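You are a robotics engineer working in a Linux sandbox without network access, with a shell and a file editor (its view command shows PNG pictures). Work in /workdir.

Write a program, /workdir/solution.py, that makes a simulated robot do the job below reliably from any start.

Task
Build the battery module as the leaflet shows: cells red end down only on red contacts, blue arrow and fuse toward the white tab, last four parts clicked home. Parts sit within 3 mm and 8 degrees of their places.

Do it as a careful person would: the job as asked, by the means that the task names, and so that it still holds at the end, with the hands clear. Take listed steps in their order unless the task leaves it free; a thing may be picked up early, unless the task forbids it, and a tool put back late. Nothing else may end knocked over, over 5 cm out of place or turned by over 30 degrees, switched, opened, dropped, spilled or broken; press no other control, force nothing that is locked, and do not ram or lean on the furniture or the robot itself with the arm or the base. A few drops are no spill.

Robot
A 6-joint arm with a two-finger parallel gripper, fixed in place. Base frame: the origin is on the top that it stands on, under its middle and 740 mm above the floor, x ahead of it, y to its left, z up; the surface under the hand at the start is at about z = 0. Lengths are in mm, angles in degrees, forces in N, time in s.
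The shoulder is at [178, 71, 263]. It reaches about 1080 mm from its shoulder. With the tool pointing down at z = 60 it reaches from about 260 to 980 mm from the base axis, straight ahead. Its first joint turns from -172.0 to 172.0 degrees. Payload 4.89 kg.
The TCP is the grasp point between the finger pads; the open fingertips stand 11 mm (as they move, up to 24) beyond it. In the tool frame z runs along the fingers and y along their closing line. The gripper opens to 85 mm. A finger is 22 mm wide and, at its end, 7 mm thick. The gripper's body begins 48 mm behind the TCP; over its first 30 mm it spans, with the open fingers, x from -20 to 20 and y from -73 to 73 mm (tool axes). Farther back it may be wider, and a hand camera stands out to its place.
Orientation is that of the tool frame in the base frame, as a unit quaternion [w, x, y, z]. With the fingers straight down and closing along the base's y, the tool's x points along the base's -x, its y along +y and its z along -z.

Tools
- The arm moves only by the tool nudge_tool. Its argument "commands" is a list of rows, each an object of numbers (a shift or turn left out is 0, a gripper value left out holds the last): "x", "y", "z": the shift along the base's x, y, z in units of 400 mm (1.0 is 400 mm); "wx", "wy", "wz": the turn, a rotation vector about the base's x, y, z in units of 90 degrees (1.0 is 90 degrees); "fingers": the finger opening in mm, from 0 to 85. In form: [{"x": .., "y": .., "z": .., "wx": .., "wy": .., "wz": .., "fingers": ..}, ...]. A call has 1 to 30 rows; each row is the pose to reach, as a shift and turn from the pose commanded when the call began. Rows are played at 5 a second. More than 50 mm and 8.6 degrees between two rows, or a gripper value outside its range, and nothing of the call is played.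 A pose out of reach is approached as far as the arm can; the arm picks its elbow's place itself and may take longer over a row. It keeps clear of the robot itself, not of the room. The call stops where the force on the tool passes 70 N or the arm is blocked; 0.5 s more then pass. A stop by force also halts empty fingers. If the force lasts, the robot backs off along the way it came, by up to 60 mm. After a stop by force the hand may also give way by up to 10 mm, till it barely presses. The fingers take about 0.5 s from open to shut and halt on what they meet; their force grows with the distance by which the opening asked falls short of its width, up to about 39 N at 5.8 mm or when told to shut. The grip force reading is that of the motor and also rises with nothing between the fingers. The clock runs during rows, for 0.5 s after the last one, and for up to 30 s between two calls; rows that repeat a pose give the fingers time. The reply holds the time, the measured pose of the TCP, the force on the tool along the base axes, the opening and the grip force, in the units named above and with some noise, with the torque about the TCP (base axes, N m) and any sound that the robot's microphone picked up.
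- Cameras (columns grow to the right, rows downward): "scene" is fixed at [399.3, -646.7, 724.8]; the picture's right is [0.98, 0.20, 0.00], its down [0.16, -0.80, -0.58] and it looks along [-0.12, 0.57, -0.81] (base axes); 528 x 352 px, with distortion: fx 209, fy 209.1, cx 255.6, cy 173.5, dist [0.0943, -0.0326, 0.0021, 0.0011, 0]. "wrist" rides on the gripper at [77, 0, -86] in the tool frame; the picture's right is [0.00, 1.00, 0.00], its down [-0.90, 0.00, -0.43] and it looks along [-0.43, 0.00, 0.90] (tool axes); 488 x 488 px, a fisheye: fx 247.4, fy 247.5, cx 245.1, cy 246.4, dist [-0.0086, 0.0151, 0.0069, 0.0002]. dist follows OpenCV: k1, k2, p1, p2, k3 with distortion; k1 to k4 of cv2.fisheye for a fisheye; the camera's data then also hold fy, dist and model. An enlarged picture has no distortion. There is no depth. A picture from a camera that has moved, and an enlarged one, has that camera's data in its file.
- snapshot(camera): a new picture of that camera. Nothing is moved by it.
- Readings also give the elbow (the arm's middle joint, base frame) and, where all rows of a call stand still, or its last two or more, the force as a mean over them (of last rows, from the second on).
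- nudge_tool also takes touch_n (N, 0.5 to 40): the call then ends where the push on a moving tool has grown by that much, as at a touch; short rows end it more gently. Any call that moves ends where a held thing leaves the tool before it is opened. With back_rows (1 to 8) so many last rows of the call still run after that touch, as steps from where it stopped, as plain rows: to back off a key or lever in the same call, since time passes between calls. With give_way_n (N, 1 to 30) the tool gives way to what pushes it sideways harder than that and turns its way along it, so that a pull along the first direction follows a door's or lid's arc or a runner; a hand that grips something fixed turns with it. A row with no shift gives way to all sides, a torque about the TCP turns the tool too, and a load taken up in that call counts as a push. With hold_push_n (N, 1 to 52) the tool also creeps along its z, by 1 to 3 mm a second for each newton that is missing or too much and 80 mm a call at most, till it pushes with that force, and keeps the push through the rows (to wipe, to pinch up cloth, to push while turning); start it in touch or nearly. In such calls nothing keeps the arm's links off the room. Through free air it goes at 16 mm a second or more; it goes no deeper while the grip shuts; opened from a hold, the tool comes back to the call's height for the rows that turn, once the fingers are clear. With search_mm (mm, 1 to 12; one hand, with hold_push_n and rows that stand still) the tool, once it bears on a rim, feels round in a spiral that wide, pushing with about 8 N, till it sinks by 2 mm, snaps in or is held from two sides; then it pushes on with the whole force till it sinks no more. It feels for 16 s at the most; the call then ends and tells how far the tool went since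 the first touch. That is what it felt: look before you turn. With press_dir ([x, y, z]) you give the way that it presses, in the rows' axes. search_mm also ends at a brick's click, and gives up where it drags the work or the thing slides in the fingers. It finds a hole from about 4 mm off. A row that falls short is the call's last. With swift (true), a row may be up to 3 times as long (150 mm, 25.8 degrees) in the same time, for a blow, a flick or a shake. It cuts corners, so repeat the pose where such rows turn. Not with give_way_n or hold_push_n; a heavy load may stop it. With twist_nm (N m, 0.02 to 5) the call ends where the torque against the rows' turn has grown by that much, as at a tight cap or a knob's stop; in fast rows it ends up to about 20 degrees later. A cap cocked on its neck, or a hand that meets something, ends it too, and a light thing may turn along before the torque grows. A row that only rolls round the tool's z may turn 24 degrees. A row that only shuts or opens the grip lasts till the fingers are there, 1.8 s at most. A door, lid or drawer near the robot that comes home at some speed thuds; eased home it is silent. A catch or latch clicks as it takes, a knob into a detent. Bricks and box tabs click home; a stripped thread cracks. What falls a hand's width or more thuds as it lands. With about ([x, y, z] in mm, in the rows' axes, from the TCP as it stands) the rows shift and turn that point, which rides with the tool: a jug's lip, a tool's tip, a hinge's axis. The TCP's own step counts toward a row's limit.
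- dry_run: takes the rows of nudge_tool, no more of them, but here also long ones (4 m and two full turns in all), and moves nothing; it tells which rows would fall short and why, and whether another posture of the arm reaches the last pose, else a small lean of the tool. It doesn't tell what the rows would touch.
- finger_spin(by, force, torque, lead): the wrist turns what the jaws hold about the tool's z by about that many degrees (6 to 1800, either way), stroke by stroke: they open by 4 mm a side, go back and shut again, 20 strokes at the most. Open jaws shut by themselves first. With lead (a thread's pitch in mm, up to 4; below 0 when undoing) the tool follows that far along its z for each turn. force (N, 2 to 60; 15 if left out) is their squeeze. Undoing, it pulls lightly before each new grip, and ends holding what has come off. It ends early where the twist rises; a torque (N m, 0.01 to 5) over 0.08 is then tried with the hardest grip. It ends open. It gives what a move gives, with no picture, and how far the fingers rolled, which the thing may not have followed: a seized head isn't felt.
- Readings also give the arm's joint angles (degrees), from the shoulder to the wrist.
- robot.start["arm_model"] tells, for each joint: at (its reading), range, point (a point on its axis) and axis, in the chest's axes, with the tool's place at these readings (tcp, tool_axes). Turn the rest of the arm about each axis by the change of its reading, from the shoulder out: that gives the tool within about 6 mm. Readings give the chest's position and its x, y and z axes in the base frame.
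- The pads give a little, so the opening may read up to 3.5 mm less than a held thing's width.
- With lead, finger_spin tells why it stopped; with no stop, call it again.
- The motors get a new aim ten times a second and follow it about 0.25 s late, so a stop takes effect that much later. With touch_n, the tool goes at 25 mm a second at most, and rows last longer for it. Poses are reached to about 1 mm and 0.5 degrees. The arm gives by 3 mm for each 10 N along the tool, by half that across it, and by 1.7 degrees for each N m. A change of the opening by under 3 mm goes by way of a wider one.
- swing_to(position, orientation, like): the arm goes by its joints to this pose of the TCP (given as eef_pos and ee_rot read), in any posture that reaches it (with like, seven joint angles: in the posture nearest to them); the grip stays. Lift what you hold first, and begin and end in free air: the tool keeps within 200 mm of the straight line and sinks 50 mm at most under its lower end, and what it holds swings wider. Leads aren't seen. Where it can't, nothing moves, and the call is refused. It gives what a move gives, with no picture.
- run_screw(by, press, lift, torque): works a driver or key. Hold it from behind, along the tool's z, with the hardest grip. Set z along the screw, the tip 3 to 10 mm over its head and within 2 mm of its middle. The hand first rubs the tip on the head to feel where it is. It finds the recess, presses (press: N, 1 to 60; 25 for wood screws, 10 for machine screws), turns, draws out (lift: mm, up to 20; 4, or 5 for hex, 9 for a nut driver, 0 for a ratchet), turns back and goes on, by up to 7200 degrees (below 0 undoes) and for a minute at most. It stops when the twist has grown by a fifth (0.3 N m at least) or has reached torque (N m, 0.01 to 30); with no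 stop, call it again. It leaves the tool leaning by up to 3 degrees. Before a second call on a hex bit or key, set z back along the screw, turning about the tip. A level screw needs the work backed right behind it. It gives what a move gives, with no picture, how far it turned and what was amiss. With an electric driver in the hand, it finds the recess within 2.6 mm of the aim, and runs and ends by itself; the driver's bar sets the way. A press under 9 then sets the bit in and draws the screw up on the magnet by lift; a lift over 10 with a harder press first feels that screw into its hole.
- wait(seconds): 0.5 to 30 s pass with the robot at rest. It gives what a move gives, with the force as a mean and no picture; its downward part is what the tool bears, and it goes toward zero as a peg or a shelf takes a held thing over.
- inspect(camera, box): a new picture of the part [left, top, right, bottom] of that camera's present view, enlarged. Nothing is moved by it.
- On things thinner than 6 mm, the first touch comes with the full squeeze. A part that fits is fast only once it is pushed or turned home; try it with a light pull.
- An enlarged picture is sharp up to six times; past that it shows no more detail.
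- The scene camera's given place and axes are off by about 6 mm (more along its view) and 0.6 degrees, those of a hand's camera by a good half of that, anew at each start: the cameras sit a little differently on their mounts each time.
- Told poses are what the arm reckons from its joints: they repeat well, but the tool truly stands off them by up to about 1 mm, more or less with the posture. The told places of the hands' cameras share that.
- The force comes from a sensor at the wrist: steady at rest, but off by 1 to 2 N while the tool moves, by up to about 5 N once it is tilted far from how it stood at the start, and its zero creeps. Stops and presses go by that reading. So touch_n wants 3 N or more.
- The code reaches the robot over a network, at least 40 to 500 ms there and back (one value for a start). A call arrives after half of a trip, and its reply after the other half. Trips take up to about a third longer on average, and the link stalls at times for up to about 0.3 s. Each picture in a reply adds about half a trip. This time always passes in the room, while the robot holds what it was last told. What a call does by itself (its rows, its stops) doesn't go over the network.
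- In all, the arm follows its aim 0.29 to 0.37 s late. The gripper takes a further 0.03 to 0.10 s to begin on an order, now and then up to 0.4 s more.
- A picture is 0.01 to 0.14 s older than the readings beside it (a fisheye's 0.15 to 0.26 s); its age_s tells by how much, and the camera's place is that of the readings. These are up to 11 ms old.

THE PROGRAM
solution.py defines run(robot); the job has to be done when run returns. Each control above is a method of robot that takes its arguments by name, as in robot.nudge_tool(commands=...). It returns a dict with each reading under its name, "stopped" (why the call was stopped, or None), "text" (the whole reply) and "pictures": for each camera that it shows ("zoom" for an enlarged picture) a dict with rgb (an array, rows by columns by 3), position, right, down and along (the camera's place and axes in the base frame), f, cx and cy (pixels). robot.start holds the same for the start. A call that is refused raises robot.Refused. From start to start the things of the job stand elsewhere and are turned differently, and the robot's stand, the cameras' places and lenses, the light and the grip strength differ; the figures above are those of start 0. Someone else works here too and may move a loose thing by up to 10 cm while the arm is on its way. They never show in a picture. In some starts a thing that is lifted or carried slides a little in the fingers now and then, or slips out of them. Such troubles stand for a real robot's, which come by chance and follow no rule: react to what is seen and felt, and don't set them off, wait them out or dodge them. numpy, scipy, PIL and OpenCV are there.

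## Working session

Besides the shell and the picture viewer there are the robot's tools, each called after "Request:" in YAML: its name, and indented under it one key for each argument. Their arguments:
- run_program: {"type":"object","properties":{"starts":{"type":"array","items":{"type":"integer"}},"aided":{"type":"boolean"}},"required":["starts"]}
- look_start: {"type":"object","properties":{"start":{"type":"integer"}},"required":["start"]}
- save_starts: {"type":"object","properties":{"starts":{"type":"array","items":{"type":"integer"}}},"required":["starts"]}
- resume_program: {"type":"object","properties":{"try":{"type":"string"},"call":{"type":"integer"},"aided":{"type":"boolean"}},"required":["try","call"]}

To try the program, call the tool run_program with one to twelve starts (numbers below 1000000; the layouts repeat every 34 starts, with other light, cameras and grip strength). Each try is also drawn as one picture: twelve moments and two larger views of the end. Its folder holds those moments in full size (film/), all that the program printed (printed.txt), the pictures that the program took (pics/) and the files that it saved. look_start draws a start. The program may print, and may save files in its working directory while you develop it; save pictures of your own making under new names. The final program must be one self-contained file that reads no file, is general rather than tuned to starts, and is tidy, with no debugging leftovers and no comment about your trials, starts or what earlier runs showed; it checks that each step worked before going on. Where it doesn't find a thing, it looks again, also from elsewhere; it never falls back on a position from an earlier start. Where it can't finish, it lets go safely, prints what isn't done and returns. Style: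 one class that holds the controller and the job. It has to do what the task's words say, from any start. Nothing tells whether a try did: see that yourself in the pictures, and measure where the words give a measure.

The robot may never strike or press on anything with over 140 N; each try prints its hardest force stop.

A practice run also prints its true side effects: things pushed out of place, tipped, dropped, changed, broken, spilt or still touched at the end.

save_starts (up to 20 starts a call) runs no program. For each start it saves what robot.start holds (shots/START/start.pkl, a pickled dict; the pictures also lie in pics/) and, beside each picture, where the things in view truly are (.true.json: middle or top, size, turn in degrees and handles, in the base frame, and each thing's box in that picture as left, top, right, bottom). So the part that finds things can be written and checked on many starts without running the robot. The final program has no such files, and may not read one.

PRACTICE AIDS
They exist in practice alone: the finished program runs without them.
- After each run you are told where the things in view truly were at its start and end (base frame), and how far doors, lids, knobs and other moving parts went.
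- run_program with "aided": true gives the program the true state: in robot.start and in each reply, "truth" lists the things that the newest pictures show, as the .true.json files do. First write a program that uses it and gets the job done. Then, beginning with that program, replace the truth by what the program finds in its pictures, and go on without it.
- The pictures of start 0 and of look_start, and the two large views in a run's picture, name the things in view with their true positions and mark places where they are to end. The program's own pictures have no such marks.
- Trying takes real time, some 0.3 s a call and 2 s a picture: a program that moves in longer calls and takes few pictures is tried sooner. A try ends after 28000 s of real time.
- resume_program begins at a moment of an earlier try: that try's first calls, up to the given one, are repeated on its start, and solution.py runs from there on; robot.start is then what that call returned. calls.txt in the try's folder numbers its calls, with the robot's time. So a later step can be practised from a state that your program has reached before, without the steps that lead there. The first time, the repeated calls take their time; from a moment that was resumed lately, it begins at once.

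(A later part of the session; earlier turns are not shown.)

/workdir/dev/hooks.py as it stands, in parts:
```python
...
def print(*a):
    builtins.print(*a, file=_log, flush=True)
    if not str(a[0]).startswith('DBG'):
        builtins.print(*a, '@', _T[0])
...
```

Request:
run_program:
  starts: [224,225,226,227,228,229,230,231,232,233,234,235]
  aided: true

```text
start 224: the program ran to its end; ended at 763 s after 512 calls; force stops 0; side effects: none; picture: runs/033_start224/film.png
truly, at the start (base frame, mm): green battery cell middle [885.0, -166.0, 33.0], turned -122.0 degrees; green battery cell middle [729.0, -201.0, 39.0], turned 155.0 degrees; green battery cell middle [678.0, -212.0, 39.0], turned 178.0 degrees; green battery cell middle [566.0, -358.0, 13.0], turned 90.0 degrees; green battery cell middle [742.0, -140.0, 39.0], turned -136.0 degrees; green battery cell middle [691.0, -152.0, 39.0], turned -113.0 degrees; green battery cell middle [604.0, -110.0, 13.0], turned 11.0 degrees; bus plate middle [354.0, -69.0, 27.0], turned 121.0 degrees; spacer sleeve middle [452.0, -93.0, 13.0], turned 57.0 degrees; guard board middle [349.0, -456.0, 10.0], turned -7.0 degrees; retainer cap middle [136.0, -257.0, 9.0], turned 94.0 degrees; orange fuse middle [554.0, -295.0, 5.0], turned -110.0 degrees; module case middle [536.0, -455.0, 68.0], turned -78.0 degrees; module lid middle [198.0, -542.0, 7.0], turned -94.0 degrees; contact base middle [450.0, -306.0, 22.0], turned 180.0 degrees; cell rack middle [697.0, -179.0, 9.0], turned -168.0 degrees
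truly, at the end (base frame, mm): module case middle [450.0, -310.0, 92.0], turned -75.0 degrees; module lid middle [451.0, -310.0, 162.0], turned -90.0 degrees; contact base middle [450.0, -307.0, 22.0], turned 180.0 degrees; board rest middle [300.0, -360.0, 5.0], turned 180.0 degrees; module leaflet middle [500.0, -641.0, 133.0], turned -175.0 degrees; fuse block middle [195.0, -295.0, 9.0], turned 180.0 degrees; cell rack middle [697.0, -179.0, 9.0], turned -168.0 degrees
The module is built. @ 758.6

start 225: the program ran to its end; ended at 765 s after 536 calls; force stops 0; side effects: none; picture: runs/033_start225/film.png
truly, at the start (base frame, mm): green battery cell middle [900.0, -195.0, 33.0], turned -72.0 degrees; green battery cell middle [721.0, -191.0, 39.0], turned 163.0 degrees; green battery cell middle [672.0, -208.0, 39.0], turned -174.0 degrees; green battery cell middle [498.0, -482.0, 33.0], turned -153.0 degrees; green battery cell middle [726.0, -129.0, 39.0], turned -128.0 degrees; green battery cell middle [652.0, -88.0, 13.0], turned -153.0 degrees; green battery cell middle [593.0, -165.0, 39.0], turned -105.0 degrees; bus plate middle [443.0, -135.0, 27.0], turned 139.0 degrees; spacer sleeve middle [82.0, -397.0, 13.0], turned 177.0 degrees; guard board middle [406.0, -454.0, 10.0], turned -169.0 degrees; retainer cap middle [375.0, -230.0, 9.0], turned 114.0 degrees; orange fuse middle [225.0, -278.0, 7.0], turned 3.0 degrees; module case middle [750.0, -468.0, 68.0], turned -80.0 degrees; module lid middle [224.0, -528.0, 7.0], turned -146.0 degrees; module leaflet middle [531.0, -652.0, 133.0], turned -174.0 degrees; contact base middle [500.0, -306.0, 22.0], turned 180.0 degrees
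truly, at the end (base frame, mm): module case middle [500.0, -310.0, 92.0], turned -84.0 degrees; module lid middle [500.0, -310.0, 161.0], turned -90.0 degrees; contact base middle [500.0, -307.0, 22.0], turned 180.0 degrees; board rest middle [350.0, -360.0, 5.0], turned 180.0 degrees; cell rack middle [687.0, -173.0, 9.0], turned -160.0 degrees; fuse block middle [264.0, -271.0, 9.0], turned -160.0 degrees; module leaflet middle [531.0, -652.0, 133.0], turned -174.0 degrees
The module is built. @ 760.9

start 226: the program ran to its end; ended at 775 s after 536 calls; force stops 0; side effects: none; picture: runs/033_start226/film.png
truly, at the start (base frame, mm): green battery cell middle [514.0, 23.0, 33.0], turned 159.0 degrees; green battery cell middle [404.0, -15.0, 13.0], turned -44.0 degrees; green battery cell middle [393.0, -99.0, 39.0], turned -62.0 degrees; green battery cell middle [439.0, -274.0, 33.0], turned -62.0 degrees; green battery cell middle [323.0, -233.0, 33.0], turned -169.0 degrees; green battery cell middle [334.0, -117.0, 39.0], turned 7.0 degrees; green battery cell middle [403.0, -342.0, 33.0], turned -63.0 degrees; bus plate middle [556.0, -458.0, 27.0], turned 114.0 degrees; spacer sleeve middle [637.0, -560.0, 13.0], turned -158.0 degrees; guard board middle [713.0, -417.0, 15.0], turned -122.0 degrees; retainer cap middle [767.0, -194.0, 9.0], turned 2.0 degrees; orange fuse middle [812.0, -407.0, 5.0], turned -155.0 degrees; module case middle [666.0, -116.0, 68.0], turned 116.0 degrees; module lid middle [975.0, -423.0, 7.0], turned 61.0 degrees; cell rack middle [355.0, -98.0, 9.0], turned -48.0 degrees
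truly, at the end (base frame, mm): module case middle [573.0, -275.0, 92.0], turned 90.0 degrees; module lid middle [573.0, -275.0, 161.0], turned 61.0 degrees; contact base middle [571.0, -278.0, 22.0], turned -45.0 degrees; board rest middle [714.0, -346.0, 5.0], turned -45.0 degrees; cell rack middle [355.0, -98.0, 9.0], turned -48.0 degrees; module leaflet middle [856.0, -56.0, 133.0], turned -42.0 degrees; fuse block middle [826.0, -439.0, 9.0], turned -66.0 degrees
Trouble: the cell has left the fingers. @ 145.6
The module is built. @ 771.5

start 227: the program ran to its end; ended at 965 s after 717 calls; force stops 0; side effects: none; picture: runs/033_start227/film.png
truly, at the start (base frame, mm): green battery cell middle [936.0, -215.0, 33.0], turned -133.0 degrees; green battery cell middle [802.0, -226.0, 13.0], turned 23.0 degrees; green battery cell middle [754.0, -300.0, 33.0], turned -137.0 degrees; green battery cell middle [550.0, -399.0, 33.0], turned 44.0 degrees; green battery cell middle [779.0, -102.0, 39.0], turned -127.0 degrees; green battery cell middle [730.0, -120.0, 39.0], turned -104.0 degrees; green battery cell middle [682.0, -138.0, 39.0], turned -81.0 degrees; bus plate middle [469.0, -148.0, 27.0], turned 173.0 degrees; spacer sleeve middle [393.0, -381.0, 13.0], turned -2.0 degrees; guard board middle [672.0, -396.0, 10.0], turned -8.0 degrees; retainer cap middle [250.0, -414.0, 9.0], turned 23.0 degrees; orange fuse middle [164.0, -229.0, 5.0], turned 133.0 degrees; module case middle [912.0, -378.0, 68.0], turned 124.0 degrees; module lid middle [278.0, -335.0, 7.0], turned 179.0 degrees; contact base middle [550.0, -256.0, 22.0], turned 180.0 degrees; cell rack middle [740.0, -146.0, 9.0], turned -159.0 degrees
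truly, at the end (base frame, mm): module case middle [550.0, -260.0, 92.0], turned 119.0 degrees; module lid middle [549.0, -260.0, 162.0], turned -90.0 degrees; contact base middle [550.0, -257.0, 22.0], turned -180.0 degrees; board rest middle [400.0, -310.0, 5.0], turned 180.0 degrees; module leaflet middle [489.0, -567.0, 133.0], turned -178.0 degrees; cell rack middle [740.0, -146.0, 9.0], turned -159.0 degrees; fuse block middle [295.0, -245.0, 9.0], turned 180.0 degrees
Trouble: the fingers missed the fuse. @ 542.5
Trouble: the fingers missed the fuse. @ 575.0
Trouble: the fingers missed the fuse. @ 605.7
Trouble: the fingers missed the fuse. @ 645.1
Trouble: a part has popped out. @ 742.2
The module is built. @ 960.6

start 228: the program ran to its end; ended at 799 s after 546 calls; force stops 0; side effects: none; picture: runs/033_start228/film.png
truly, at the start (base frame, mm): green battery cell middle [971.0, -388.0, 33.0], turned 112.0 degrees; green battery cell middle [816.0, -128.0, 39.0], turned 126.0 degrees; green battery cell middle [766.0, -113.0, 39.0], turned 149.0 degrees; green battery cell middle [445.0, -221.0, 33.0], turned -39.0 degrees; green battery cell middle [857.0, -82.0, 39.0], turned -165.0 degrees; green battery cell middle [807.0, -67.0, 39.0], turned -142.0 degrees; green battery cell middle [758.0, -52.0, 39.0], turned -119.0 degrees; bus plate middle [515.0, -103.0, 27.0], turned -48.0 degrees; spacer sleeve middle [262.0, -337.0, 13.0], turned 91.0 degrees; guard board middle [379.0, -67.0, 10.0], turned 153.0 degrees; retainer cap middle [384.0, -165.0, 9.0], turned -135.0 degrees; orange fuse middle [189.0, -209.0, 5.0], turned -4.0 degrees; module case middle [790.0, -364.0, 68.0], turned 137.0 degrees; module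 lid middle [164.0, -324.0, 7.0], turned 139.0 degrees; contact base middle [550.0, -256.0, 22.0], turned 180.0 degrees; cell rack middle [799.0, -94.0, 9.0], turned 163.0 degrees
truly, at the end (base frame, mm): module case middle [551.0, -261.0, 92.0], turned 129.0 degrees; module lid middle [551.0, -261.0, 161.0], turned -106.0 degrees; contact base middle [551.0, -257.0, 22.0], turned 180.0 degrees; board rest middle [400.0, -310.0, 5.0], turned 180.0 degrees; fuse block middle [295.0, -245.0, 9.0], turned 180.0 degrees; module leaflet middle [478.0, -613.0, 133.0], turned -178.0 degrees; cell rack middle [799.0, -94.0, 9.0], turned 163.0 degrees
Trouble: the cap is not where it was seen. @ 581.1
The module is built. @ 794.8

start 229: the program ran to its end; ended at 826 s after 507 calls; force stops 0; side effects: none; picture: runs/033_start229/film.png
truly, at the start (base frame, mm): green battery cell middle [828.0, -131.0, 33.0], turned 152.0 degrees; green battery cell middle [805.0, -274.0, 39.0], turned 138.0 degrees; green battery cell middle [753.0, -269.0, 39.0], turned 161.0 degrees; green battery cell middle [706.0, -352.0, 33.0], turned 34.0 degrees; green battery cell middle [836.0, -220.0, 39.0], turned -153.0 degrees; green battery cell middle [784.0, -216.0, 39.0], turned -130.0 degrees; green battery cell middle [676.0, -104.0, 33.0], turned 72.0 degrees; bus plate middle [471.0, -101.0, 27.0], turned -153.0 degrees; spacer sleeve middle [419.0, -209.0, 13.0], turned -84.0 degrees; guard board middle [348.0, -103.0, 10.0], turned 88.0 degrees; retainer cap middle [395.0, 56.0, 9.0], turned 120.0 degrees; orange fuse middle [295.0, -182.0, 5.0], turned 40.0 degrees; module case middle [512.0, -390.0, 68.0], turned -111.0 degrees;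 module lid middle [216.0, -349.0, 7.0], turned 144.0 degrees; board rest middle [400.0, -310.0, 5.0], turned 180.0 degrees; module leaflet middle [434.0, -565.0, 133.0], turned -179.0 degrees
truly, at the end (base frame, mm): module case middle [550.0, -260.0, 92.0], turned -100.0 degrees; module lid middle [551.0, -260.0, 161.0], turned -90.0 degrees; contact base middle [551.0, -257.0, 22.0], turned 180.0 degrees; board rest middle [400.0, -310.0, 5.0], turned 180.0 degrees; cell rack middle [781.0, -244.0, 9.0], turned 175.0 degrees; module leaflet middle [434.0, -565.0, 133.0], turned -179.0 degrees; fuse block middle [295.0, -245.0, 9.0], turned 180.0 degrees
The module is built. @ 821.8

start 230: the program ran to its end; ended at 965 s after 573 calls; force stops 0; side effects: none; picture: runs/033_start230/film.png
truly, at the start (base frame, mm): green battery cell middle [914.0, -271.0, 33.0], turned -115.0 degrees; green battery cell middle [786.0, -326.0, 39.0], turned 138.0 degrees; green battery cell middle [734.0, -322.0, 39.0], turned 161.0 degrees; green battery cell middle [612.0, -332.0, 33.0], turned -135.0 degrees; green battery cell middle [817.0, -273.0, 39.0], turned -153.0 degrees; green battery cell middle [645.0, -146.0, 33.0], turned -23.0 degrees; green battery cell middle [713.0, -264.0, 39.0], turned -107.0 degrees; bus plate middle [394.0, -176.0, 27.0], turned -31.0 degrees; spacer sleeve middle [166.0, -378.0, 13.0], turned 172.0 degrees; guard board middle [518.0, -449.0, 10.0], turned 120.0 degrees; retainer cap middle [229.0, -158.0, 9.0], turned 32.0 degrees; orange fuse middle [242.0, -220.0, 5.0], turned 143.0 degrees; module case middle [812.0, -439.0, 68.0], turned -159.0 degrees; module lid middle [271.0, -463.0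, 7.0], turned 158.0 degrees; module leaflet middle [567.0, -628.0, 133.0], turned 180.0 degrees; board rest middle [350.0, -360.0, 5.0], turned 180.0 degrees
truly, at the end (base frame, mm): module case middle [500.0, -310.0, 92.0], turned -175.0 degrees; module lid middle [500.0, -310.0, 161.0], turned -105.0 degrees; contact base middle [500.0, -307.0, 22.0], turned 180.0 degrees; board rest middle [350.0, -360.0, 5.0], turned 180.0 degrees; module leaflet middle [567.0, -628.0, 133.0], turned 180.0 degrees; fuse block middle [245.0, -295.0, 9.0], turned 180.0 degrees; cell rack middle [763.0, -296.0, 9.0], turned 175.0 degrees
Trouble: the cell has left the fingers. @ 179.7
Trouble: the cell has left the fingers. @ 219.8
The module is built. @ 960.3

start 231: the program ran to its end; ended at 833 s after 577 calls; force stops 0; side effects: none; picture: runs/033_start231/film.png
truly, at the start (base frame, mm): green battery cell middle [763.0, -390.0, 33.0], turned 7.0 degrees; green battery cell middle [702.0, -401.0, 33.0], turned 108.0 degrees; green battery cell middle [557.0, -447.0, 33.0], turned 164.0 degrees; green battery cell middle [454.0, -448.0, 33.0], turned 94.0 degrees; green battery cell middle [682.0, -59.0, 33.0], turned 55.0 degrees; green battery cell middle [621.0, -73.0, 33.0], turned -171.0 degrees; green battery cell middle [512.0, -268.0, 13.0], turned 90.0 degrees; bus plate middle [258.0, -217.0, 27.0], turned -177.0 degrees; spacer sleeve middle [288.0, -77.0, 13.0], turned 161.0 degrees; guard board middle [385.0, -140.0, 10.0], turned -30.0 degrees; retainer cap middle [157.0, -161.0, 9.0], turned 163.0 degrees; orange fuse middle [171.0, -219.0, 5.0], turned -106.0 degrees; module case middle [537.0, -155.0, 68.0],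 turned 86.0 degrees; module lid middle [113.0, -460.0, 7.0], turned -59.0 degrees; contact base middle [400.0, -306.0, 22.0], turned 180.0 degrees; board rest middle [250.0, -360.0, 5.0], turned 180.0 degrees
truly, at the end (base frame, mm): module case middle [401.0, -311.0, 92.0], turned 67.0 degrees; module lid middle [401.0, -311.0, 161.0], turned -104.0 degrees; contact base middle [400.0, -307.0, 22.0], turned -179.0 degrees; board rest middle [250.0, -360.0, 5.0], turned 180.0 degrees; cell rack middle [650.0, -275.0, 9.0], turned -180.0 degrees; fuse block middle [145.0, -295.0, 9.0], turned 180.0 degrees; module leaflet middle [320.0, -665.0, 133.0], turned -180.0 degrees
The module is built. @ 829.5

start 232: the program ran to its end; ended at 999 s after 634 calls; force stops 0; side effects: none; picture: runs/033_start232/film.png
truly, at the start (base frame, mm): green battery cell middle [539.0, -20.0, 33.0], turned -35.0 degrees; green battery cell middle [401.0, -26.0, 39.0], turned -101.0 degrees; green battery cell middle [424.0, -72.0, 39.0], turned -78.0 degrees; green battery cell middle [751.0, -143.0, 33.0], turned -143.0 degrees; green battery cell middle [339.0, -28.0, 39.0], turned -32.0 degrees; green battery cell middle [362.0, -74.0, 39.0], turned -9.0 degrees; green battery cell middle [597.0, -88.0, 33.0], turned 48.0 degrees; bus plate middle [465.0, -261.0, 27.0], turned 96.0 degrees; spacer sleeve middle [644.0, -387.0, 13.0], turned -176.0 degrees; guard board middle [877.0, -283.0, 10.0], turned 53.0 degrees; retainer cap middle [537.0, -315.0, 9.0], turned 123.0 degrees; orange fuse middle [633.0, -490.0, 5.0], turned -131.0 degrees; module case middle [503.0, 134.0, 68.0], turned 26.0 degrees; module lid middle [1025.0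, -274.0, 7.0], turned -33.0 degrees; contact base middle [641.0, -208.0, 22.0], turned -45.0 degrees; cell rack middle [387.0, -62.0, 9.0], turned -64.0 degrees
truly, at the end (base frame, mm): module case middle [644.0, -206.0, 92.0], turned -1.0 degrees; module lid middle [644.0, -206.0, 161.0], turned -120.0 degrees; contact base middle [641.0, -208.0, 22.0], turned -45.0 degrees; board rest middle [785.0, -276.0, 5.0], turned -45.0 degrees; fuse block middle [813.0, -396.0, 9.0], turned -45.0 degrees; module leaflet middle [877.0, 41.0, 133.0], turned -38.0 degrees; cell rack middle [388.0, -61.0, 9.0], turned -64.0 degrees
Trouble: the cell has left the fingers. @ 87.6
Trouble: the cell does not sit in its place. @ 119.0
Trouble: the cell is not to be made out in the hand. @ 194.1
Trouble: the cell has left the fingers. @ 533.1
The module is built. @ 994.3

start 233: the program ran to its end; ended at 1081 s after 624 calls; force stops 0; side effects: none; picture: runs/033_start233/film.png
truly, at the start (base frame, mm): green battery cell middle [916.0, -403.0, 33.0], turned -107.0 degrees; green battery cell middle [799.0, -255.0, 39.0], turned 160.0 degrees; green battery cell middle [652.0, -460.0, 33.0], turned -135.0 degrees; green battery cell middle [479.0, -468.0, 33.0], turned -64.0 degrees; green battery cell middle [807.0, -194.0, 39.0], turned -131.0 degrees; green battery cell middle [757.0, -209.0, 39.0], turned -108.0 degrees; green battery cell middle [544.0, -177.0, 33.0], turned -135.0 degrees; bus plate middle [301.0, -217.0, 27.0], turned -5.0 degrees; spacer sleeve middle [493.0, -109.0, 13.0], turned 33.0 degrees; guard board middle [392.0, -383.0, 19.0], turned 116.0 degrees; retainer cap middle [142.0, -462.0, 9.0], turned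 15.0 degrees; orange fuse middle [75.0, -290.0, 5.0], turned -65.0 degrees; module case middle [765.0, -401.0, 68.0], turned -54.0 degrees; module lid middle [221.0, -391.0, 7.0], turned 178.0 degrees; cell rack middle [766.0, -236.0, 9.0], turned -163.0 degrees
truly, at the end (base frame, mm): module case middle [500.0, -310.0, 92.0], turned -68.0 degrees; module lid middle [500.0, -310.0, 162.0], turned -105.0 degrees; contact base middle [500.0, -307.0, 22.0], turned -180.0 degrees; board rest middle [350.0, -360.0, 5.0], turned 180.0 degrees; module leaflet middle [463.0, -628.0, 133.0], turned -173.0 degrees; fuse block middle [245.0, -295.0, 9.0], turned 180.0 degrees; cell rack middle [766.0, -235.0, 9.0], turned -163.0 degrees
Trouble: the fingers missed the fuse. @ 721.6
Trouble: the fingers missed the fuse. @ 763.8
Trouble: the fingers missed the fuse. @ 804.5
Trouble: the fingers missed the fuse. @ 853.9
The module is built. @ 1075.8

start 234: the program ran to its end; ended at 847 s after 564 calls; force stops 0; side effects: none; picture: runs/033_start234/film.png
truly, at the start (base frame, mm): green battery cell middle [994.0, -278.0, 33.0], turned 10.0 degrees; green battery cell middle [876.0, -303.0, 39.0], turned 143.0 degrees; green battery cell middle [763.0, -454.0, 33.0], turned -178.0 degrees; green battery cell middle [702.0, -202.0, 33.0], turned -44.0 degrees; green battery cell middle [902.0, -247.0, 39.0], turned -148.0 degrees; green battery cell middle [850.0, -247.0, 39.0], turned -125.0 degrees; green battery cell middle [789.0, -185.0, 13.0], turned 2.0 degrees; bus plate middle [564.0, -166.0, 27.0], turned 25.0 degrees; spacer sleeve middle [443.0, -485.0, 13.0], turned -176.0 degrees; guard board middle [621.0, -449.0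, 10.0], turned -120.0 degrees; retainer cap middle [303.0, -167.0, 9.0], turned 17.0 degrees; orange fuse middle [262.0, -402.0, 5.0], turned -31.0 degrees; module case middle [961.0, -404.0, 68.0], turned -60.0 degrees; module lid middle [320.0, -607.0, 7.0], turned 128.0 degrees; board rest middle [450.0, -360.0, 5.0], turned 180.0 degrees; fuse block middle [345.0, -295.0, 9.0], turned 180.0 degrees
truly, at the end (base frame, mm): module case middle [600.0, -311.0, 92.0], turned -89.0 degrees; module lid middle [600.0, -311.0, 161.0], turned 90.0 degrees; contact base middle [600.0, -307.0, 22.0], turned -180.0 degrees; board rest middle [450.0, -360.0, 5.0], turned 180.0 degrees; fuse block middle [345.0, -295.0, 9.0], turned 180.0 degrees; cell rack middle [850.0, -275.0, 9.0], turned -180.0 degrees; module leaflet middle [670.0, -634.0, 133.0], turned -179.0 degrees
The module is built. @ 842.8

start 235: the program ran to its end; ended at 838 s after 546 calls; force stops 0; side effects: none; picture: runs/033_start235/film.png
truly, at the start (base frame, mm): green battery cell middle [793.0, -518.0, 33.0], turned 172.0 degrees; green battery cell middle [695.0, -358.0, 33.0], turned -114.0 degrees; green battery cell middle [732.0, -243.0, 39.0], turned -176.0 degrees; green battery cell middle [573.0, -450.0, 33.0], turned -165.0 degrees; green battery cell middle [789.0, -165.0, 39.0], turned -130.0 degrees; green battery cell middle [740.0, -181.0, 39.0], turned -107.0 degrees; green battery cell middle [690.0, -197.0, 39.0], turned -84.0 degrees; bus plate middle [407.0, -164.0, 27.0], turned 176.0 degrees; spacer sleeve middle [339.0, -290.0, 13.0], turned -97.0 degrees; guard board middle [382.0, -471.0, 10.0], turned 137.0 degrees; retainer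 cap middle [307.0, -73.0, 9.0], turned -70.0 degrees; orange fuse middle [305.0, -161.0, 5.0], turned 57.0 degrees; module case middle [716.0, -441.0, 68.0], turned 5.0 degrees; module lid middle [60.0, -388.0, 7.0], turned 118.0 degrees; fuse block middle [245.0, -295.0, 9.0], turned 180.0 degrees; board rest middle [350.0, -360.0, 5.0], turned 180.0 degrees
truly, at the end (base frame, mm): module case middle [500.0, -310.0, 92.0], turned 4.0 degrees; module lid middle [500.0, -310.0, 161.0], turned 90.0 degrees; contact base middle [500.0, -307.0, 22.0], turned -180.0 degrees; board rest middle [350.0, -360.0, 5.0], turned 180.0 degrees; fuse block middle [245.0, -295.0, 9.0], turned 180.0 degrees; cell rack middle [749.0, -208.0, 9.0], turned -162.0 degrees; module leaflet middle [474.0, -658.0, 133.0], turned -175.0 degrees
The module is built. @ 833.4
```

```bash
cd /workdir && for s in 227 233; do echo == $s; sed -n '/STEP 11/,/STEP 12/p' runs/033_start$s/log.txt | grep -v "creep\|stock\|TRUTH" | cut -c1-170 | head -48; done
```

```text
== 227
DBG STEP 11 fuse t 525.4
DBG 59 t530 locate fuse 0.87 [ 163.4 -229.2    4.5] tilt 90.0 [0.87] | true-est [0.6 0.2 0.5] tilt 90 yaw 133.0
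DBG grip fuse lean -15 room 1.66 suits False open 46.8
DBG 60 t533 locate fuse 0.89 [ 163.4 -229.3    4.5] tilt 90.0 [0.89] | true-est [0.6 0.3 0.5] tilt 90 yaw 133.0
DBG missed gap 21.6 [-0.2  1.4  3.4]
Trouble: the fingers missed the fuse.
DBG STEP 11 fuse t 552.2
DBG 61 t560 locate fuse 0.87 [ 153.7 -235.     3.7] tilt 91.3 [0.75] | true-est [ 1.3 -0.   1.3] tilt 90 yaw 125.0
DBG grip fuse lean -15 room 1.68 suits False open 46.8
DBG 62 t566 locate fuse 0.84 [ 154.4 -235.3    4.5] tilt 90.0 [0.84] | true-est [0.6 0.3 0.5] tilt 90 yaw 125.0
DBG missed gap 21.2 [ 0.4 -0.5  8.1]
Trouble: the fingers missed the fuse.
DBG STEP 11 fuse t 584.6
DBG 63 t592 locate fuse 0.83 [ 148.3 -238.3    4.5] tilt 90.0 [0.83] | true-est [-0.3  0.3  0.5] tilt 90 yaw 123.0
DBG grip fuse lean -15 room 1.66 suits False open 46.8
DBG 64 t595 locate fuse 0.85 [ 147.8 -238.5    4.5] tilt 90.0 [0.85] | true-est [0.2 0.5 0.5] tilt 90 yaw 123.0
DBG missed gap 21.2 [ 2.9 -0.8 13.6]
Trouble: the fingers missed the fuse.
DBG STEP 11 fuse t 622.7
DBG 65 t630 locate fuse 0.87 [ 140.5 -242.4    4.5] tilt 90.0 [0.87] | true-est [0.5 0.4 0.5] tilt 90 yaw 121.0
DBG grip fuse lean -25 room 2.39 suits False open 46.8
DBG 66 t636 locate fuse 0.79 [ 140.6 -242.5    4.5] tilt 90.0 [0.79] | true-est [0.4 0.5 0.5] tilt 90 yaw 121.0
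DBG missed gap 21.6 [0.4 0.7 2.7]
Trouble: the fingers missed the fuse.
DBG STEP 11 fuse t 661.8
DBG 67 t668 locate fuse 0.87 [ 133.3 -245.     4.5] tilt 90.0 [0.87] | true-est [0.7 1.  0.5] tilt 90 yaw 115.0
DBG grip fuse lean -25 room 2.03 suits False open 46.8
DBG 68 t670 locate fuse 0.85 [ 133.3 -245.1    4.5] tilt 90.0 [0.85] | true-est [0.7 1.1 0.5] tilt 90 yaw 115.0
DBG squeeze gap 33.1 F [ 0.2 -0.1 -0.6] off [ 0.   0.2 -0.3]
DBG 69 t698 locate fuse 0.92 [547.7 -87.    4.5] tilt 90.0 [0.92] | true-est [0.3 0.  0.5] tilt 90 yaw -179.0
DBG grip fuse lean 45 room 1.05 suits True open 43
DBG 70 t702 locate fuse 0.90 [547.6 -87.    4.5] tilt 90.0 [0.9] | true-est [ 0.4 -0.   0.5] tilt 90 yaw -179.0
DBG squeeze gap 28.8 F [-2.3  0.9  1.6] off [ 0.3 -0.3 -0.4]
DBG 71 t715 in hand fuse 0.88 [ 548.5 -235.5  157.2] tilt 10.2 [2.8 0.  4.9] [ 0.  10.1  0. ] | true-est [-0.5 -2.5  2.8] tilt 0 yaw 180.0
DBG felt [ 0.1 -0.5  9. ] [0.2 0.  4. ] False
DBG heard: pop 0 nudge_tool
Trouble: a part has popped out.
DBG STEP 11 fuse t 786.7
DBG heard: snap 1 nudge_tool
DBG 72 t809 locate fuse 0.96 [553.1 -55.7   4.5] tilt 90.0 [0.96] | true-est [0.9 0.7 0.5] tilt 90 yaw -135.0
DBG grip fuse lean 30 room 3.0 suits True open 43
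DBG 73 t812 locate fuse 0.96 [553.  -55.7   4.5] tilt 90.0 [0.96] | true-est [1.  0.7 0.5] tilt 90 yaw -135.0
DBG squeeze gap 28.8 F [-0.5  0.7  1.6] off [-0.1  0.8  0.8]
DBG 74 t824 in hand fuse 0.87 [ 547.3 -238.4  159. ] tilt 0.6 [-1.  -0.3 -0.1] [ 0.3 -0.3 -0.1] | true-est [0.7 0.4 1. ] tilt 0 yaw -180.0
DBG felt [ 0.6 -0.3 10.8] [0.5 1.  3.6] False
DBG 75 t835 in hand fuse 0.90 [ 548.2 -238.5  153.3] tilt 0.3 [ 0.5 -0.4 -1.1] [-0.1  0.3 -0.2] | true-est [ 0.8  1.5 -0.3] tilt 0 yaw -179.0
DBG felt [ 0.5  0.1 11.9] [0.7 1.1 2.5] False
DBG felt [ 0.1 -0.1  7.8] [0.4 2.1 0.1] False
== 233
DBG STEP 11 fuse t 699.4
DBG 63 t705 locate fuse 0.82 [  75.4 -290.3    4.5] tilt 90.0 [0.82] | true-est [-0.4  0.3  0.5] tilt 90 yaw -65.0
DBG grip fuse lean 15 room 1.08 suits False open 46.8
DBG 64 t710 locate fuse 0.80 [  75.2 -290.3    4.5] tilt 90.0 [0.8] | true-est [-0.2  0.3  0.5] tilt 90 yaw -65.0
DBG missed gap 21.2 [ 1.  -0.6  7.1]
Trouble: the fingers missed the fuse.
DBG STEP 11 fuse t 738.9
DBG 65 t747 locate fuse 0.83 [  78.8 -287.1    4.5] tilt 90.0 [0.83] | true-est [0.2 1.1 0.5] tilt 90 yaw -62.0
DBG grip fuse lean 15 room 1.21 suits False open 46.8
DBG 66 t752 locate fuse 0.84 [  78.7 -287.1    4.5] tilt 90.0 [0.84] | true-est [0.3 1.1 0.5] tilt 90 yaw -62.0
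DBG missed gap 21.2 [1.2 0.6 7.6]
Trouble: the fingers missed the fuse.
DBG STEP 11 fuse t 779.3
DBG 67 t788 locate fuse 0.80 [  83.  -283.9    4.5] tilt 90.0 [0.8] | true-est [-0.   0.9  0.5] tilt 90 yaw -61.0
DBG grip fuse lean 15 room 1.33 suits False open 39.8
DBG 68 t793 locate fuse 0.83 [  83.1 -283.8    4.5] tilt 90.0 [0.83] | true-est [-0.1  0.8  0.5] tilt 90 yaw -61.0
DBG missed gap 21.2 [1.3 0.2 6.7]
Trouble: the fingers missed the fuse.
DBG STEP 11 fuse t 829.6
DBG 69 t838 locate fuse 0.82 [  86.2 -280.3    4.5] tilt 90.0 [0.82] | true-est [-0.2  0.3  0.5] tilt 90 yaw -60.0
DBG grip fuse lean 15 room 1.41 suits False open 46.8
DBG 70 t842 locate fuse 0.86 [  86.3 -280.3    4.5] tilt 90.0 [0.86] | true-est [-0.3  0.3  0.5] tilt 90 yaw -60.0
DBG missed gap 21.2 [ 0.8 -0.1  6.4]
Trouble: the fingers missed the fuse.
DBG STEP 11 fuse t 878.2
DBG 71 t885 locate fuse 0.95 [  89.  -276.7    4.5] tilt 90.0 [0.95] | true-est [1.  0.7 0.5] tilt 90 yaw -58.0
DBG grip fuse lean -25 room 1.66 suits False open 39.8
DBG 72 t890 locate fuse 0.84 [  89.2 -276.5    4.5] tilt 90.0 [0.84] | true-est [0.8 0.5 0.5] tilt 90 yaw -58.0
DBG squeeze gap 32.8 F [0.6 0.4 0.6] off [ 0.7 -0.2 -0.5]
DBG 73 t920 locate fuse 0.94 [ 464.3 -127.     4.5] tilt 90.0 [0.94] | true-est [0.7 0.  0.5] tilt 90 yaw 46.0
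DBG grip fuse lean -30 room 3.0 suits True open 43
DBG 74 t926 locate fuse 0.89 [ 464.3 -126.9    4.5] tilt 90.0 [0.89] | true-est [ 0.7 -0.1  0.5] tilt 90 yaw 46.0
DBG squeeze gap 28.8 F [ 0.9 -0.4  0.6] off [-0.  -0.2  0.1]
DBG 75 t941 in hand fuse 0.95 [ 499.  -285.4  158.9] tilt 0.8 [ 0.2 -0.9  0.6] [ 0.1 -0.7 -0.3] | true-est [ 1.  -0.6  1.1] tilt 0 yaw -1.0
DBG felt [-0.   0.1  7.8] [-1.6  0.   3.3] False
DBG heard: snap 2 nudge_tool
DBG 76 t977 built fuse 0.95 [ 498.5 -285.5  133.5] tilt 0.3 [-1.1 -0.1  2.5] [-0.1  0.3  0.8] | true-est [ 0.5 -0.5 -0.5] tilt 1 yaw 0.0
DBG under board 0.76 [-0.3 -0.4  0.1] [ -0.8  -0.6 110.6] 0.5
DBG STEP 12 case t 977.3
```

```bash
cd /workdir && cat > dev/t_tol.py <<'E'
import glob,sys,ast,numpy as np,collections
worst=collections.defaultdict(list)
for f in sorted(glob.glob(sys.argv[1]+'/log.txt')):
    rows=[(int(l.split()[2]),ast.literal_eval(l[l.index('['):])) for l in open(f) if l.startswith('DBG TRUTH')]
    base=[t for n,r in rows for t in r if t[0]=='contact base']
    if not base: print(f,'no base'); continue
    yaw=base[-1][2]; c=np.array(base[-1][1][:2],float)
    case=[t for n,r in rows if n==14 for t in r if 'case' in t[0]]
    a=np.radians(yaw+90); tab=np.array([np.cos(a),np.sin(a)])
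    if case and (np.array(case[0][1][:2])-c)@tab>0: tab=-tab
    c=c-3.5*tab
    for n,r in rows:
        for name,p,y,tilt in r:
            d=np.array(p[:2])-c
            if 'cell' in name:
                P=[np.zeros(2)]+[27*np.array([np.cos(k),np.sin(k)]) for k in np.arctan2(tab[1],tab[0])+np.radians(np.arange(0,360,60))]
                d=min((d-q for q in P),key=np.linalg.norm)
            if 'fuse' in name: d=d-25*tab
            dy=abs((y-yaw+90)%180-90) if any(k in name for k in('plate','board','fuse')) else 0
            worst[n,name].append((np.linalg.norm(d),p[2],dy,min(tilt,180-tilt)))
for k,v in sorted(worst.items()):
    v=np.array(v); print(k,len(v),'off max %.1f mean %.1f'%(v[:,0].max(),v[:,0].mean()),'z',v[:,1].min(),v[:,1].max(),'yaw',v[:,2].max(),'tilt',v[:,3].max())
E
python3 dev/t_tol.py 'runs/033_start*'
```

```text
(7, 'contact base') 12 off max 4.5 mean 3.7 z 22.0 22.0 yaw 0.0 tilt 0.0
(7, 'green battery cell') 84 off max 1.6 mean 0.7 z 48.0 48.0 yaw 0.0 tilt 0.0
(12, 'bus plate') 12 off max 2.7 mean 1.5 z 100.0 100.0 yaw 1.0 tilt 0.0
(12, 'contact base') 12 off max 3.6 mean 3.5 z 22.0 22.0 yaw 0.0 tilt 0.0
(12, 'green battery cell') 84 off max 2.1 mean 0.8 z 48.0 48.0 yaw 0.0 tilt 0.0
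(12, 'guard board') 12 off max 2.7 mean 1.8 z 121.0 121.0 yaw 2.0 tilt 0.0
(12, 'orange fuse') 12 off max 3.4 mean 2.0 z 132.0 133.0 yaw 3.0 tilt 1.0
(12, 'retainer cap') 12 off max 2.7 mean 1.5 z 123.0 123.0 yaw 0.0 tilt 0.0
(12, 'spacer sleeve') 12 off max 2.7 mean 1.6 z 98.0 98.0 yaw 0.0 tilt 0.0
(13, 'bus plate') 24 off max 2.1 mean 1.4 z 100.0 100.0 yaw 1.0 tilt 0.0
(13, 'contact base') 24 off max 3.6 mean 3.4 z 22.0 22.0 yaw 0.0 tilt 0.0
(13, 'green battery cell') 166 off max 2.1 mean 0.8 z 48.0 48.0 yaw 0.0 tilt 0.0
(13, 'guard board') 24 off max 2.7 mean 1.7 z 121.0 121.0 yaw 2.0 tilt 0.0
(13, 'module case') 24 off max 1.1 mean 0.7 z 92.0 92.0 yaw 0.0 tilt 0.0
(13, 'orange fuse') 24 off max 3.4 mean 2.1 z 132.0 133.0 yaw 3.0 tilt 1.0
(13, 'retainer cap') 24 off max 2.1 mean 1.4 z 123.0 123.0 yaw 0.0 tilt 0.0
(13, 'spacer sleeve') 24 off max 2.6 mean 1.3 z 98.0 98.0 yaw 0.0 tilt 0.0
(14, 'bus plate') 12 off max 2.1 mean 1.5 z 100.0 100.0 yaw 1.0 tilt 0.0
(14, 'contact base') 12 off max 3.5 mean 3.5 z 22.0 22.0 yaw 0.0 tilt 0.0
(14, 'green battery cell') 83 off max 1.6 mean 0.7 z 48.0 48.0 yaw 0.0 tilt 0.0
(14, 'guard board') 12 off max 2.5 mean 1.5 z 121.0 121.0 yaw 2.0 tilt 0.0
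(14, 'module case') 12 off max 1.1 mean 0.6 z 92.0 92.0 yaw 0.0 tilt 0.0
(14, 'module lid') 12 off max 1.1 mean 0.7 z 162.0 162.0 yaw 0.0 tilt 0.0
(14, 'orange fuse') 12 off max 3.4 mean 1.9 z 132.0 133.0 yaw 3.0 tilt 1.0
(14, 'retainer cap') 12 off max 2.1 mean 1.5 z 123.0 123.0 yaw 0.0 tilt 0.0
(14, 'spacer sleeve') 12 off max 2.6 mean 1.4 z 98.0 98.0 yaw 0.0 tilt 0.0
```

```bash
cd /workdir && cat > dev/t_tol2.py <<'E'
import glob,sys,ast,numpy as np,collections
np.set_printoptions(precision=1,suppress=True,linewidth=200)
acc=collections.defaultdict(list)
for f in sorted(glob.glob(sys.argv[1]+'/log.txt')):
    rows=[(int(l.split()[2]),ast.literal_eval(l[l.index('['):])) for l in open(f) if l.startswith('DBG TRUTH')]
    if not rows or rows[-1][0]!=14: continue
    r=dict((t[0],t) for t in rows[-1][1])
    yaw=r['contact base'][2]; c=np.array(r['contact base'][1][:2],float)
    a=np.radians(yaw+90); tab=np.array([np.cos(a),np.sin(a)])
    if (np.array(r['module case'][1][:2])-c)@tab>0: tab=-tab
    R=np.array([tab,[-tab[1],tab[0]]])
    cells=np.mean([t[1][:2] for t in rows[-1][1] if 'cell' in t[0]],axis=0) if sum('cell' in t[0] for t in rows[-1][1])==7 else None
    c=np.mean([c-3.5*tab,r['module case'][1][:2],r['module lid'][1][:2]],axis=0)
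    out=[]
    for n in ('bus plate','spacer sleeve','guard board','retainer cap','orange fuse'):
        d=R@(np.array(r[n][1][:2])-c)-([25,0] if 'fuse' in n else 0)
        dy=(r[n][2]-yaw+90)%180-90
        acc[n].append(d); out.append(f"{n.split()[1]} {d}"+(f" {dy:.0f}" if n in('bus plate','guard board','orange fuse') else ''))
    print(f[-11:-8],*out,'cells',None if cells is None else R@(cells-c))
for n,v in acc.items(): print(n,np.mean(v,0),np.std(v,0),'max',round(np.linalg.norm(v,axis=1).max(),1))
E
python3 dev/t_tol2.py 'runs/033_start*'; grep "DBG under\|DBG cal" runs/033_start22[4589]/log.txt | cut -c15-140; grep -h "built bus\|built board" runs/033_start*/log.txt | cut -c1-150 | head -24
```

```text
224 plate [-0.8  0.3] 0 sleeve [-0.8  1.3] board [-0.8  0.3] 0 cap [-0.8  0.3] fuse [-0.8  0.3] 0 cells [-0.3  0. ]
225 plate [0.5 1. ] 0 sleeve [0.5 0. ] board [0.5 0. ] 1 cap [0.5 1. ] fuse [0.5 1. ] 1 cells [0.2 0.4]
226 plate [-0.7 -0.9] 0 sleeve [-2.1 -0.9] board [-1.4 -0.2] 0 cap [-0.7 -0.9] fuse [-1.7 -0.9] 0 cells [-0. -0.]
227 plate [0.2 1.7] 0 sleeve [-0.8  1.7] board [0.2 0.7] 1 cap [0.2 1.7] fuse [0.2 1.7] 0 cells [-0.3  0.2]
228 plate [-0.2 -1.3] -1 sleeve [-0.2 -1.3] board [-1.2 -1.3] -2 cap [-0.2 -1.3] fuse [-1.2 -2.3] -3 cells [ 0.1 -0.5]
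229 plate [-1.2 -0.3] 0 sleeve [-1.2  0.7] board [-1.2 -0.3] 0 cap [-1.2 -0.3] fuse [-1.2 -0.3] 0 cells [-0.2 -0.3]
230 plate [ 0.2 -2. ] 0 sleeve [ 0.2 -2. ] board [-0.8 -2. ] -1 cap [ 0.2 -2. ] fuse [-0.8 -3. ] 0 cells [-0.7 -0.6]
231 plate [-1.2  0. ] 0 sleeve [-0.2  0. ] board [-1.2 -1. ] 1 cap [-1.2  0. ] fuse [-1.2 -0.4] 0 cells [-0.  -0.6]
232 plate [-0.7 -0.5] 0 sleeve [-0.7 -0.5] board [-1.4 -1.2] 0 cap [-0.7 -0.5] fuse [-1.7 -0.5] 1 cells [ 0.1 -0.3]
233 plate [0.2 1. ] 0 sleeve [-0.8  1. ] board [-0.8  0. ] 1 cap [0.2 1. ] fuse [-0.8  1. ] 0 cells None
234 plate [-1.2  0. ] 1 sleeve [-0.2 -1. ] board [-2.2  0. ] 1 cap [-1.2  0. ] fuse [-2.2 -0. ] 1 cells [ 0.1 -0.7]
235 plate [-1.2  1. ] 0 sleeve [-0.2  1. ] board [-1.2  1. ] 0 cap [-1.2  1. ] fuse [-1.2  1. ] 0 cells [-0.3  0.1]
bus plate [-0.5 -0. ] [0.6 1. ] max 2.0
spacer sleeve [-0.5 -0. ] [0.7 1.1] max 2.3
guard board [-1.  -0.3] [0.7 0.8] max 2.2
retainer cap [-0.5 -0. ] [0.6 1. ] max 2.0
orange fuse [-1.  -0.2] [0.7 1.3] max 3.1
224/log.txt:DBG cal 0.99 [ 449.8 -311.     0. ] 89.78750659981397 [-1.6  3.4 -4.3] [-0.2  0.   0.1]
224/log.txt:DBG under bus plate 0.87 [ 0.  -0.4 -0. ] [-0.1 -1.8 72.2] -0.1
224/log.txt:DBG under bus plate 0.78 [-1.1 -1.4  0. ] [-1.2 -3.2 72.2] -0.1
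224/log.txt:DBG under board 0.88 [ 0.2  0.2 -0.2] [ -0.2  -3.2 111.1] -0.0
224/log.txt:DBG under board 0.8 [ 0.2  1.5 -0.1] [  0.   -1.8 111.1] -0.1
225/log.txt:DBG cal 0.98 [ 499.6 -309.7    0. ] 89.91838474103595 [ 0.8 -1.4  0.1] [ 0.2  0.1 -0.1]
225/log.txt:DBG under bus plate 0.89 [-0.1  0.3  0.2] [-0.1  0.8 72.4] -0.1
225/log.txt:DBG under bus plate 0.75 [-0.4 -2.1  0. ] [-0.5 -1.4 72.4] -0.3
225/log.txt:DBG under board 0.9 [0.1 0.1 0.1] [ -0.3  -0.6 110.8] -0.2
225/log.txt:DBG under board 0.89 [-0.2  0.  -0. ] [ -0.5  -0.6 110.8] 1.0
228/log.txt:DBG cal 0.98 [ 551.1 -260.6    0. ] 89.39087016178524 [-3.8  1.3 -4.6] [-0.1 -0.1  0.5]
228/log.txt:DBG under bus plate 0.85 [ 0.7 -0.7 -0.2] [ 0.8 -1.4 72.3] -0.6
228/log.txt:DBG under bus plate 0.83 [-0.2 -0.4  0. ] [ 0.6 -1.8 72.4] -0.9
228/log.txt:DBG under board 0.88 [ 1.   0.3 -0.1] [  1.8  -1.5 110.9] -1.2
228/log.txt:DBG under board 0.79 [-0.  -0.1 -0.1] [  1.7  -1.6 110.9] -1.8
229/log.txt:DBG cal 0.98 [ 549.8 -261.     0. ] 89.8538678354779 [ 0.1 -0.7 -2.4] [ 0.3 -0.1  0. ]
229/log.txt:DBG under bus plate 0.86 [ 0.2 -0.2  0.1] [ 0.5 -1.5 71.7] -0.1
229/log.txt:DBG under bus plate 0.77 [-1.1 -0.9  0. ] [-0.6 -2.4 71.8] -0.1
229/log.txt:DBG under board 0.86 [ 0.4 -0.5 -0. ] [  0.4  -2.4 110.5] 0.3
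229/log.txt:DBG under board 0.78 [ 0.3 -0.6 -0.2] [  0.8  -3.  110.3] -0.1
DBG 45 t457 built bus plate 0.86 [ 449.7 -312.3   97.9] tilt 0.1 [-0.2 -1.3 -0.3] [-0.   0.1 -0.2] | true-est [0.3 1.3 2.1] tilt 0 yaw 180.0
DBG 53 t522 built board 0.87 [ 449.4 -314.5  121.3] tilt 0.8 [-0.2 -1.6  1.2] [ 0.6 -0.5 -0.2] | true-est [-0.4  1.5 -0.3] tilt 0 yaw 180.0
DBG 46 t448 built bus plate 0.86 [ 499.6 -309.1   98. ] tilt 0.2 [ 0.   0.4 -0.3] [-0.2 -0.  -0.1] | true-est [ 0.4 -0.9  2. ] tilt 0 yaw 180.0
DBG 57 t536 built board 0.82 [ 499.3 -310.4  120.7] tilt 0.1 [-0.2 -1.5  0.4] [-0.1 -0.1  0. ] | true-est [ 0.7 -0.6  0.3] tilt 0 yaw -180.0
DBG 48 t491 built bus plate 0.82 [ 572.3 -274.    98.8] tilt 0.3 [0.  0.7 0.6] [ 0.2 -0.2 -0.2] | true-est [ 0.7 -1.   1.2] tilt 0 yaw -45.0
DBG 56 t551 built board 0.83 [ 573.9 -274.2  120.7] tilt 0.3 [ 1.3 -0.6 -0.1] [-0.   0.3  1. ] | true-est [ 0.1 -0.8  0.3] tilt 0 yaw -44.0
DBG 46 t426 built bus plate 0.85 [ 549.9 -261.6   98. ] tilt 0.2 [ 0.5 -1.1 -0.3] [0.1 0.2 0.1] | true-est [0.1 0.6 2. ] tilt 0 yaw -180.0
DBG 54 t488 built board 0.88 [ 548.7 -262.6  120.6] tilt 0.5 [-0.3 -0.1  0.4] [ 0.5 -0.1 -0. ] | true-est [0.3 0.6 0.4] tilt 0 yaw -180.0
DBG 51 t513 built bus plate 0.84 [ 550.9 -261.4   98.3] tilt 0.5 [ 0.  -0.7  0. ] [ 0.1 -0.5 -0.4] | true-est [-0.9  0.4  1.7] tilt 0 yaw 180.0
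DBG 59 t575 built board 0.90 [ 551.8 -262.4  121. ] tilt 0.1 [-0.  -0.4  0.6] [ 0.1 -0.1 -0.2] | true-est [-0.8  0.4  0. ] tilt 0 yaw 179.0
DBG 47 t521 built bus plate 0.86 [ 550.2 -262.2   97.4] tilt 0.2 [ 0.3 -1.3 -0.8] [-0.2  0.2 -0.3] | true-est [-0.2  1.2  2.6] tilt 0 yaw 180.0
DBG 55 t596 built board 0.84 [ 549.8 -262.9  120.5] tilt 0.3 [-0.5 -0.4  0.8] [ 0.3 -0.1  0.5] | true-est [0.2 0.9 0.5] tilt 0 yaw -179.0
DBG 51 t630 built bus plate 0.84 [ 501.4 -310.1   98.4] tilt 0.2 [ 0.2 -0.1  0.2] [-0.  -0.2  0. ] | true-est [-1.4  0.1  1.6] tilt 0 yaw 180.0
DBG 59 t700 built board 0.87 [ 502.4 -310.5  121.1] tilt 0.3 [ 0.9 -0.1  0.4] [ 0.2  0.2 -0.2] | true-est [-1.4 -0.5 -0.1] tilt 0 yaw 180.0
DBG 49 t481 built bus plate 0.86 [ 401.  -311.4   97.8] tilt 0.1 [ 0.8 -0.6 -0.5] [0.1 0.1 0.4] | true-est [-0.   0.4  2.2] tilt 0 yaw -180.0
DBG 60 t573 built board 0.91 [ 400.8 -313.1  121. ] tilt 0.4 [-0.1 -1.6  1. ] [ 0.3 -0.3  0.4] | true-est [-0.8  1.1  0. ] tilt 0 yaw -179.0
DBG 58 t682 built bus plate 0.85 [ 643.8 -205.4   98.1] tilt 0.2 [ 0.1  0.1 -0.2] [0.2 0.1 0.1] | true-est [0.2 0.4 1.9] tilt 0 yaw -45.0
DBG 66 t747 built board 0.87 [ 643.9 -205.3  121.1] tilt 0.3 [-0.2 -0.2  0.7] [-0.   0.3  0.1] | true-est [ 0.1  0.3 -0.1] tilt 0 yaw -45.0
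DBG 50 t577 built bus plate 0.85 [ 499.9 -310.1   97.7] tilt 0.1 [ 0.2  0.1 -0.5] [-0.1  0.1  0.4] | true-est [0.1 0.1 2.3] tilt 0 yaw -180.0
DBG 58 t649 built board 0.86 [ 499.1 -311.4  120.7] tilt 0.1 [-0.9 -0.7  0.7] [ 0.1 -0.1 -0.2] | true-est [-0.1  0.4  0.3] tilt 0 yaw -180.0
DBG 49 t511 built bus plate 0.84 [ 599.6 -310.8   97.8] tilt 0.3 [ 0.9 -0.7 -0.4] [ 0.  -0.3  0.6] | true-est [ 1.4 -0.2  2.2] tilt 0 yaw -180.0
DBG 57 t572 built board 0.87 [ 599.6 -311.6  121.4] tilt 0.5 [ 0.  -0.7  1.3] [ 0.3 -0.4  0.5] | true-est [ 0.4 -0.4 -0.4] tilt 0 yaw -179.0
DBG 47 t494 built bus plate 0.86 [ 499.4 -309.4   98.3] tilt 0.1 [-0.1  0.4  0. ] [-0.1 -0.   0.2] | true-est [ 0.6 -0.6  1.7] tilt 0 yaw -180.0
DBG 55 t556 built board 0.83 [ 499.3 -311.9  120.9] tilt 0.2 [ 0.5 -2.7  0.3] [ 0.1  0.1 -0.4] | true-est [ 0.7 -0.1  0.1] tilt 0 yaw -180.0
```

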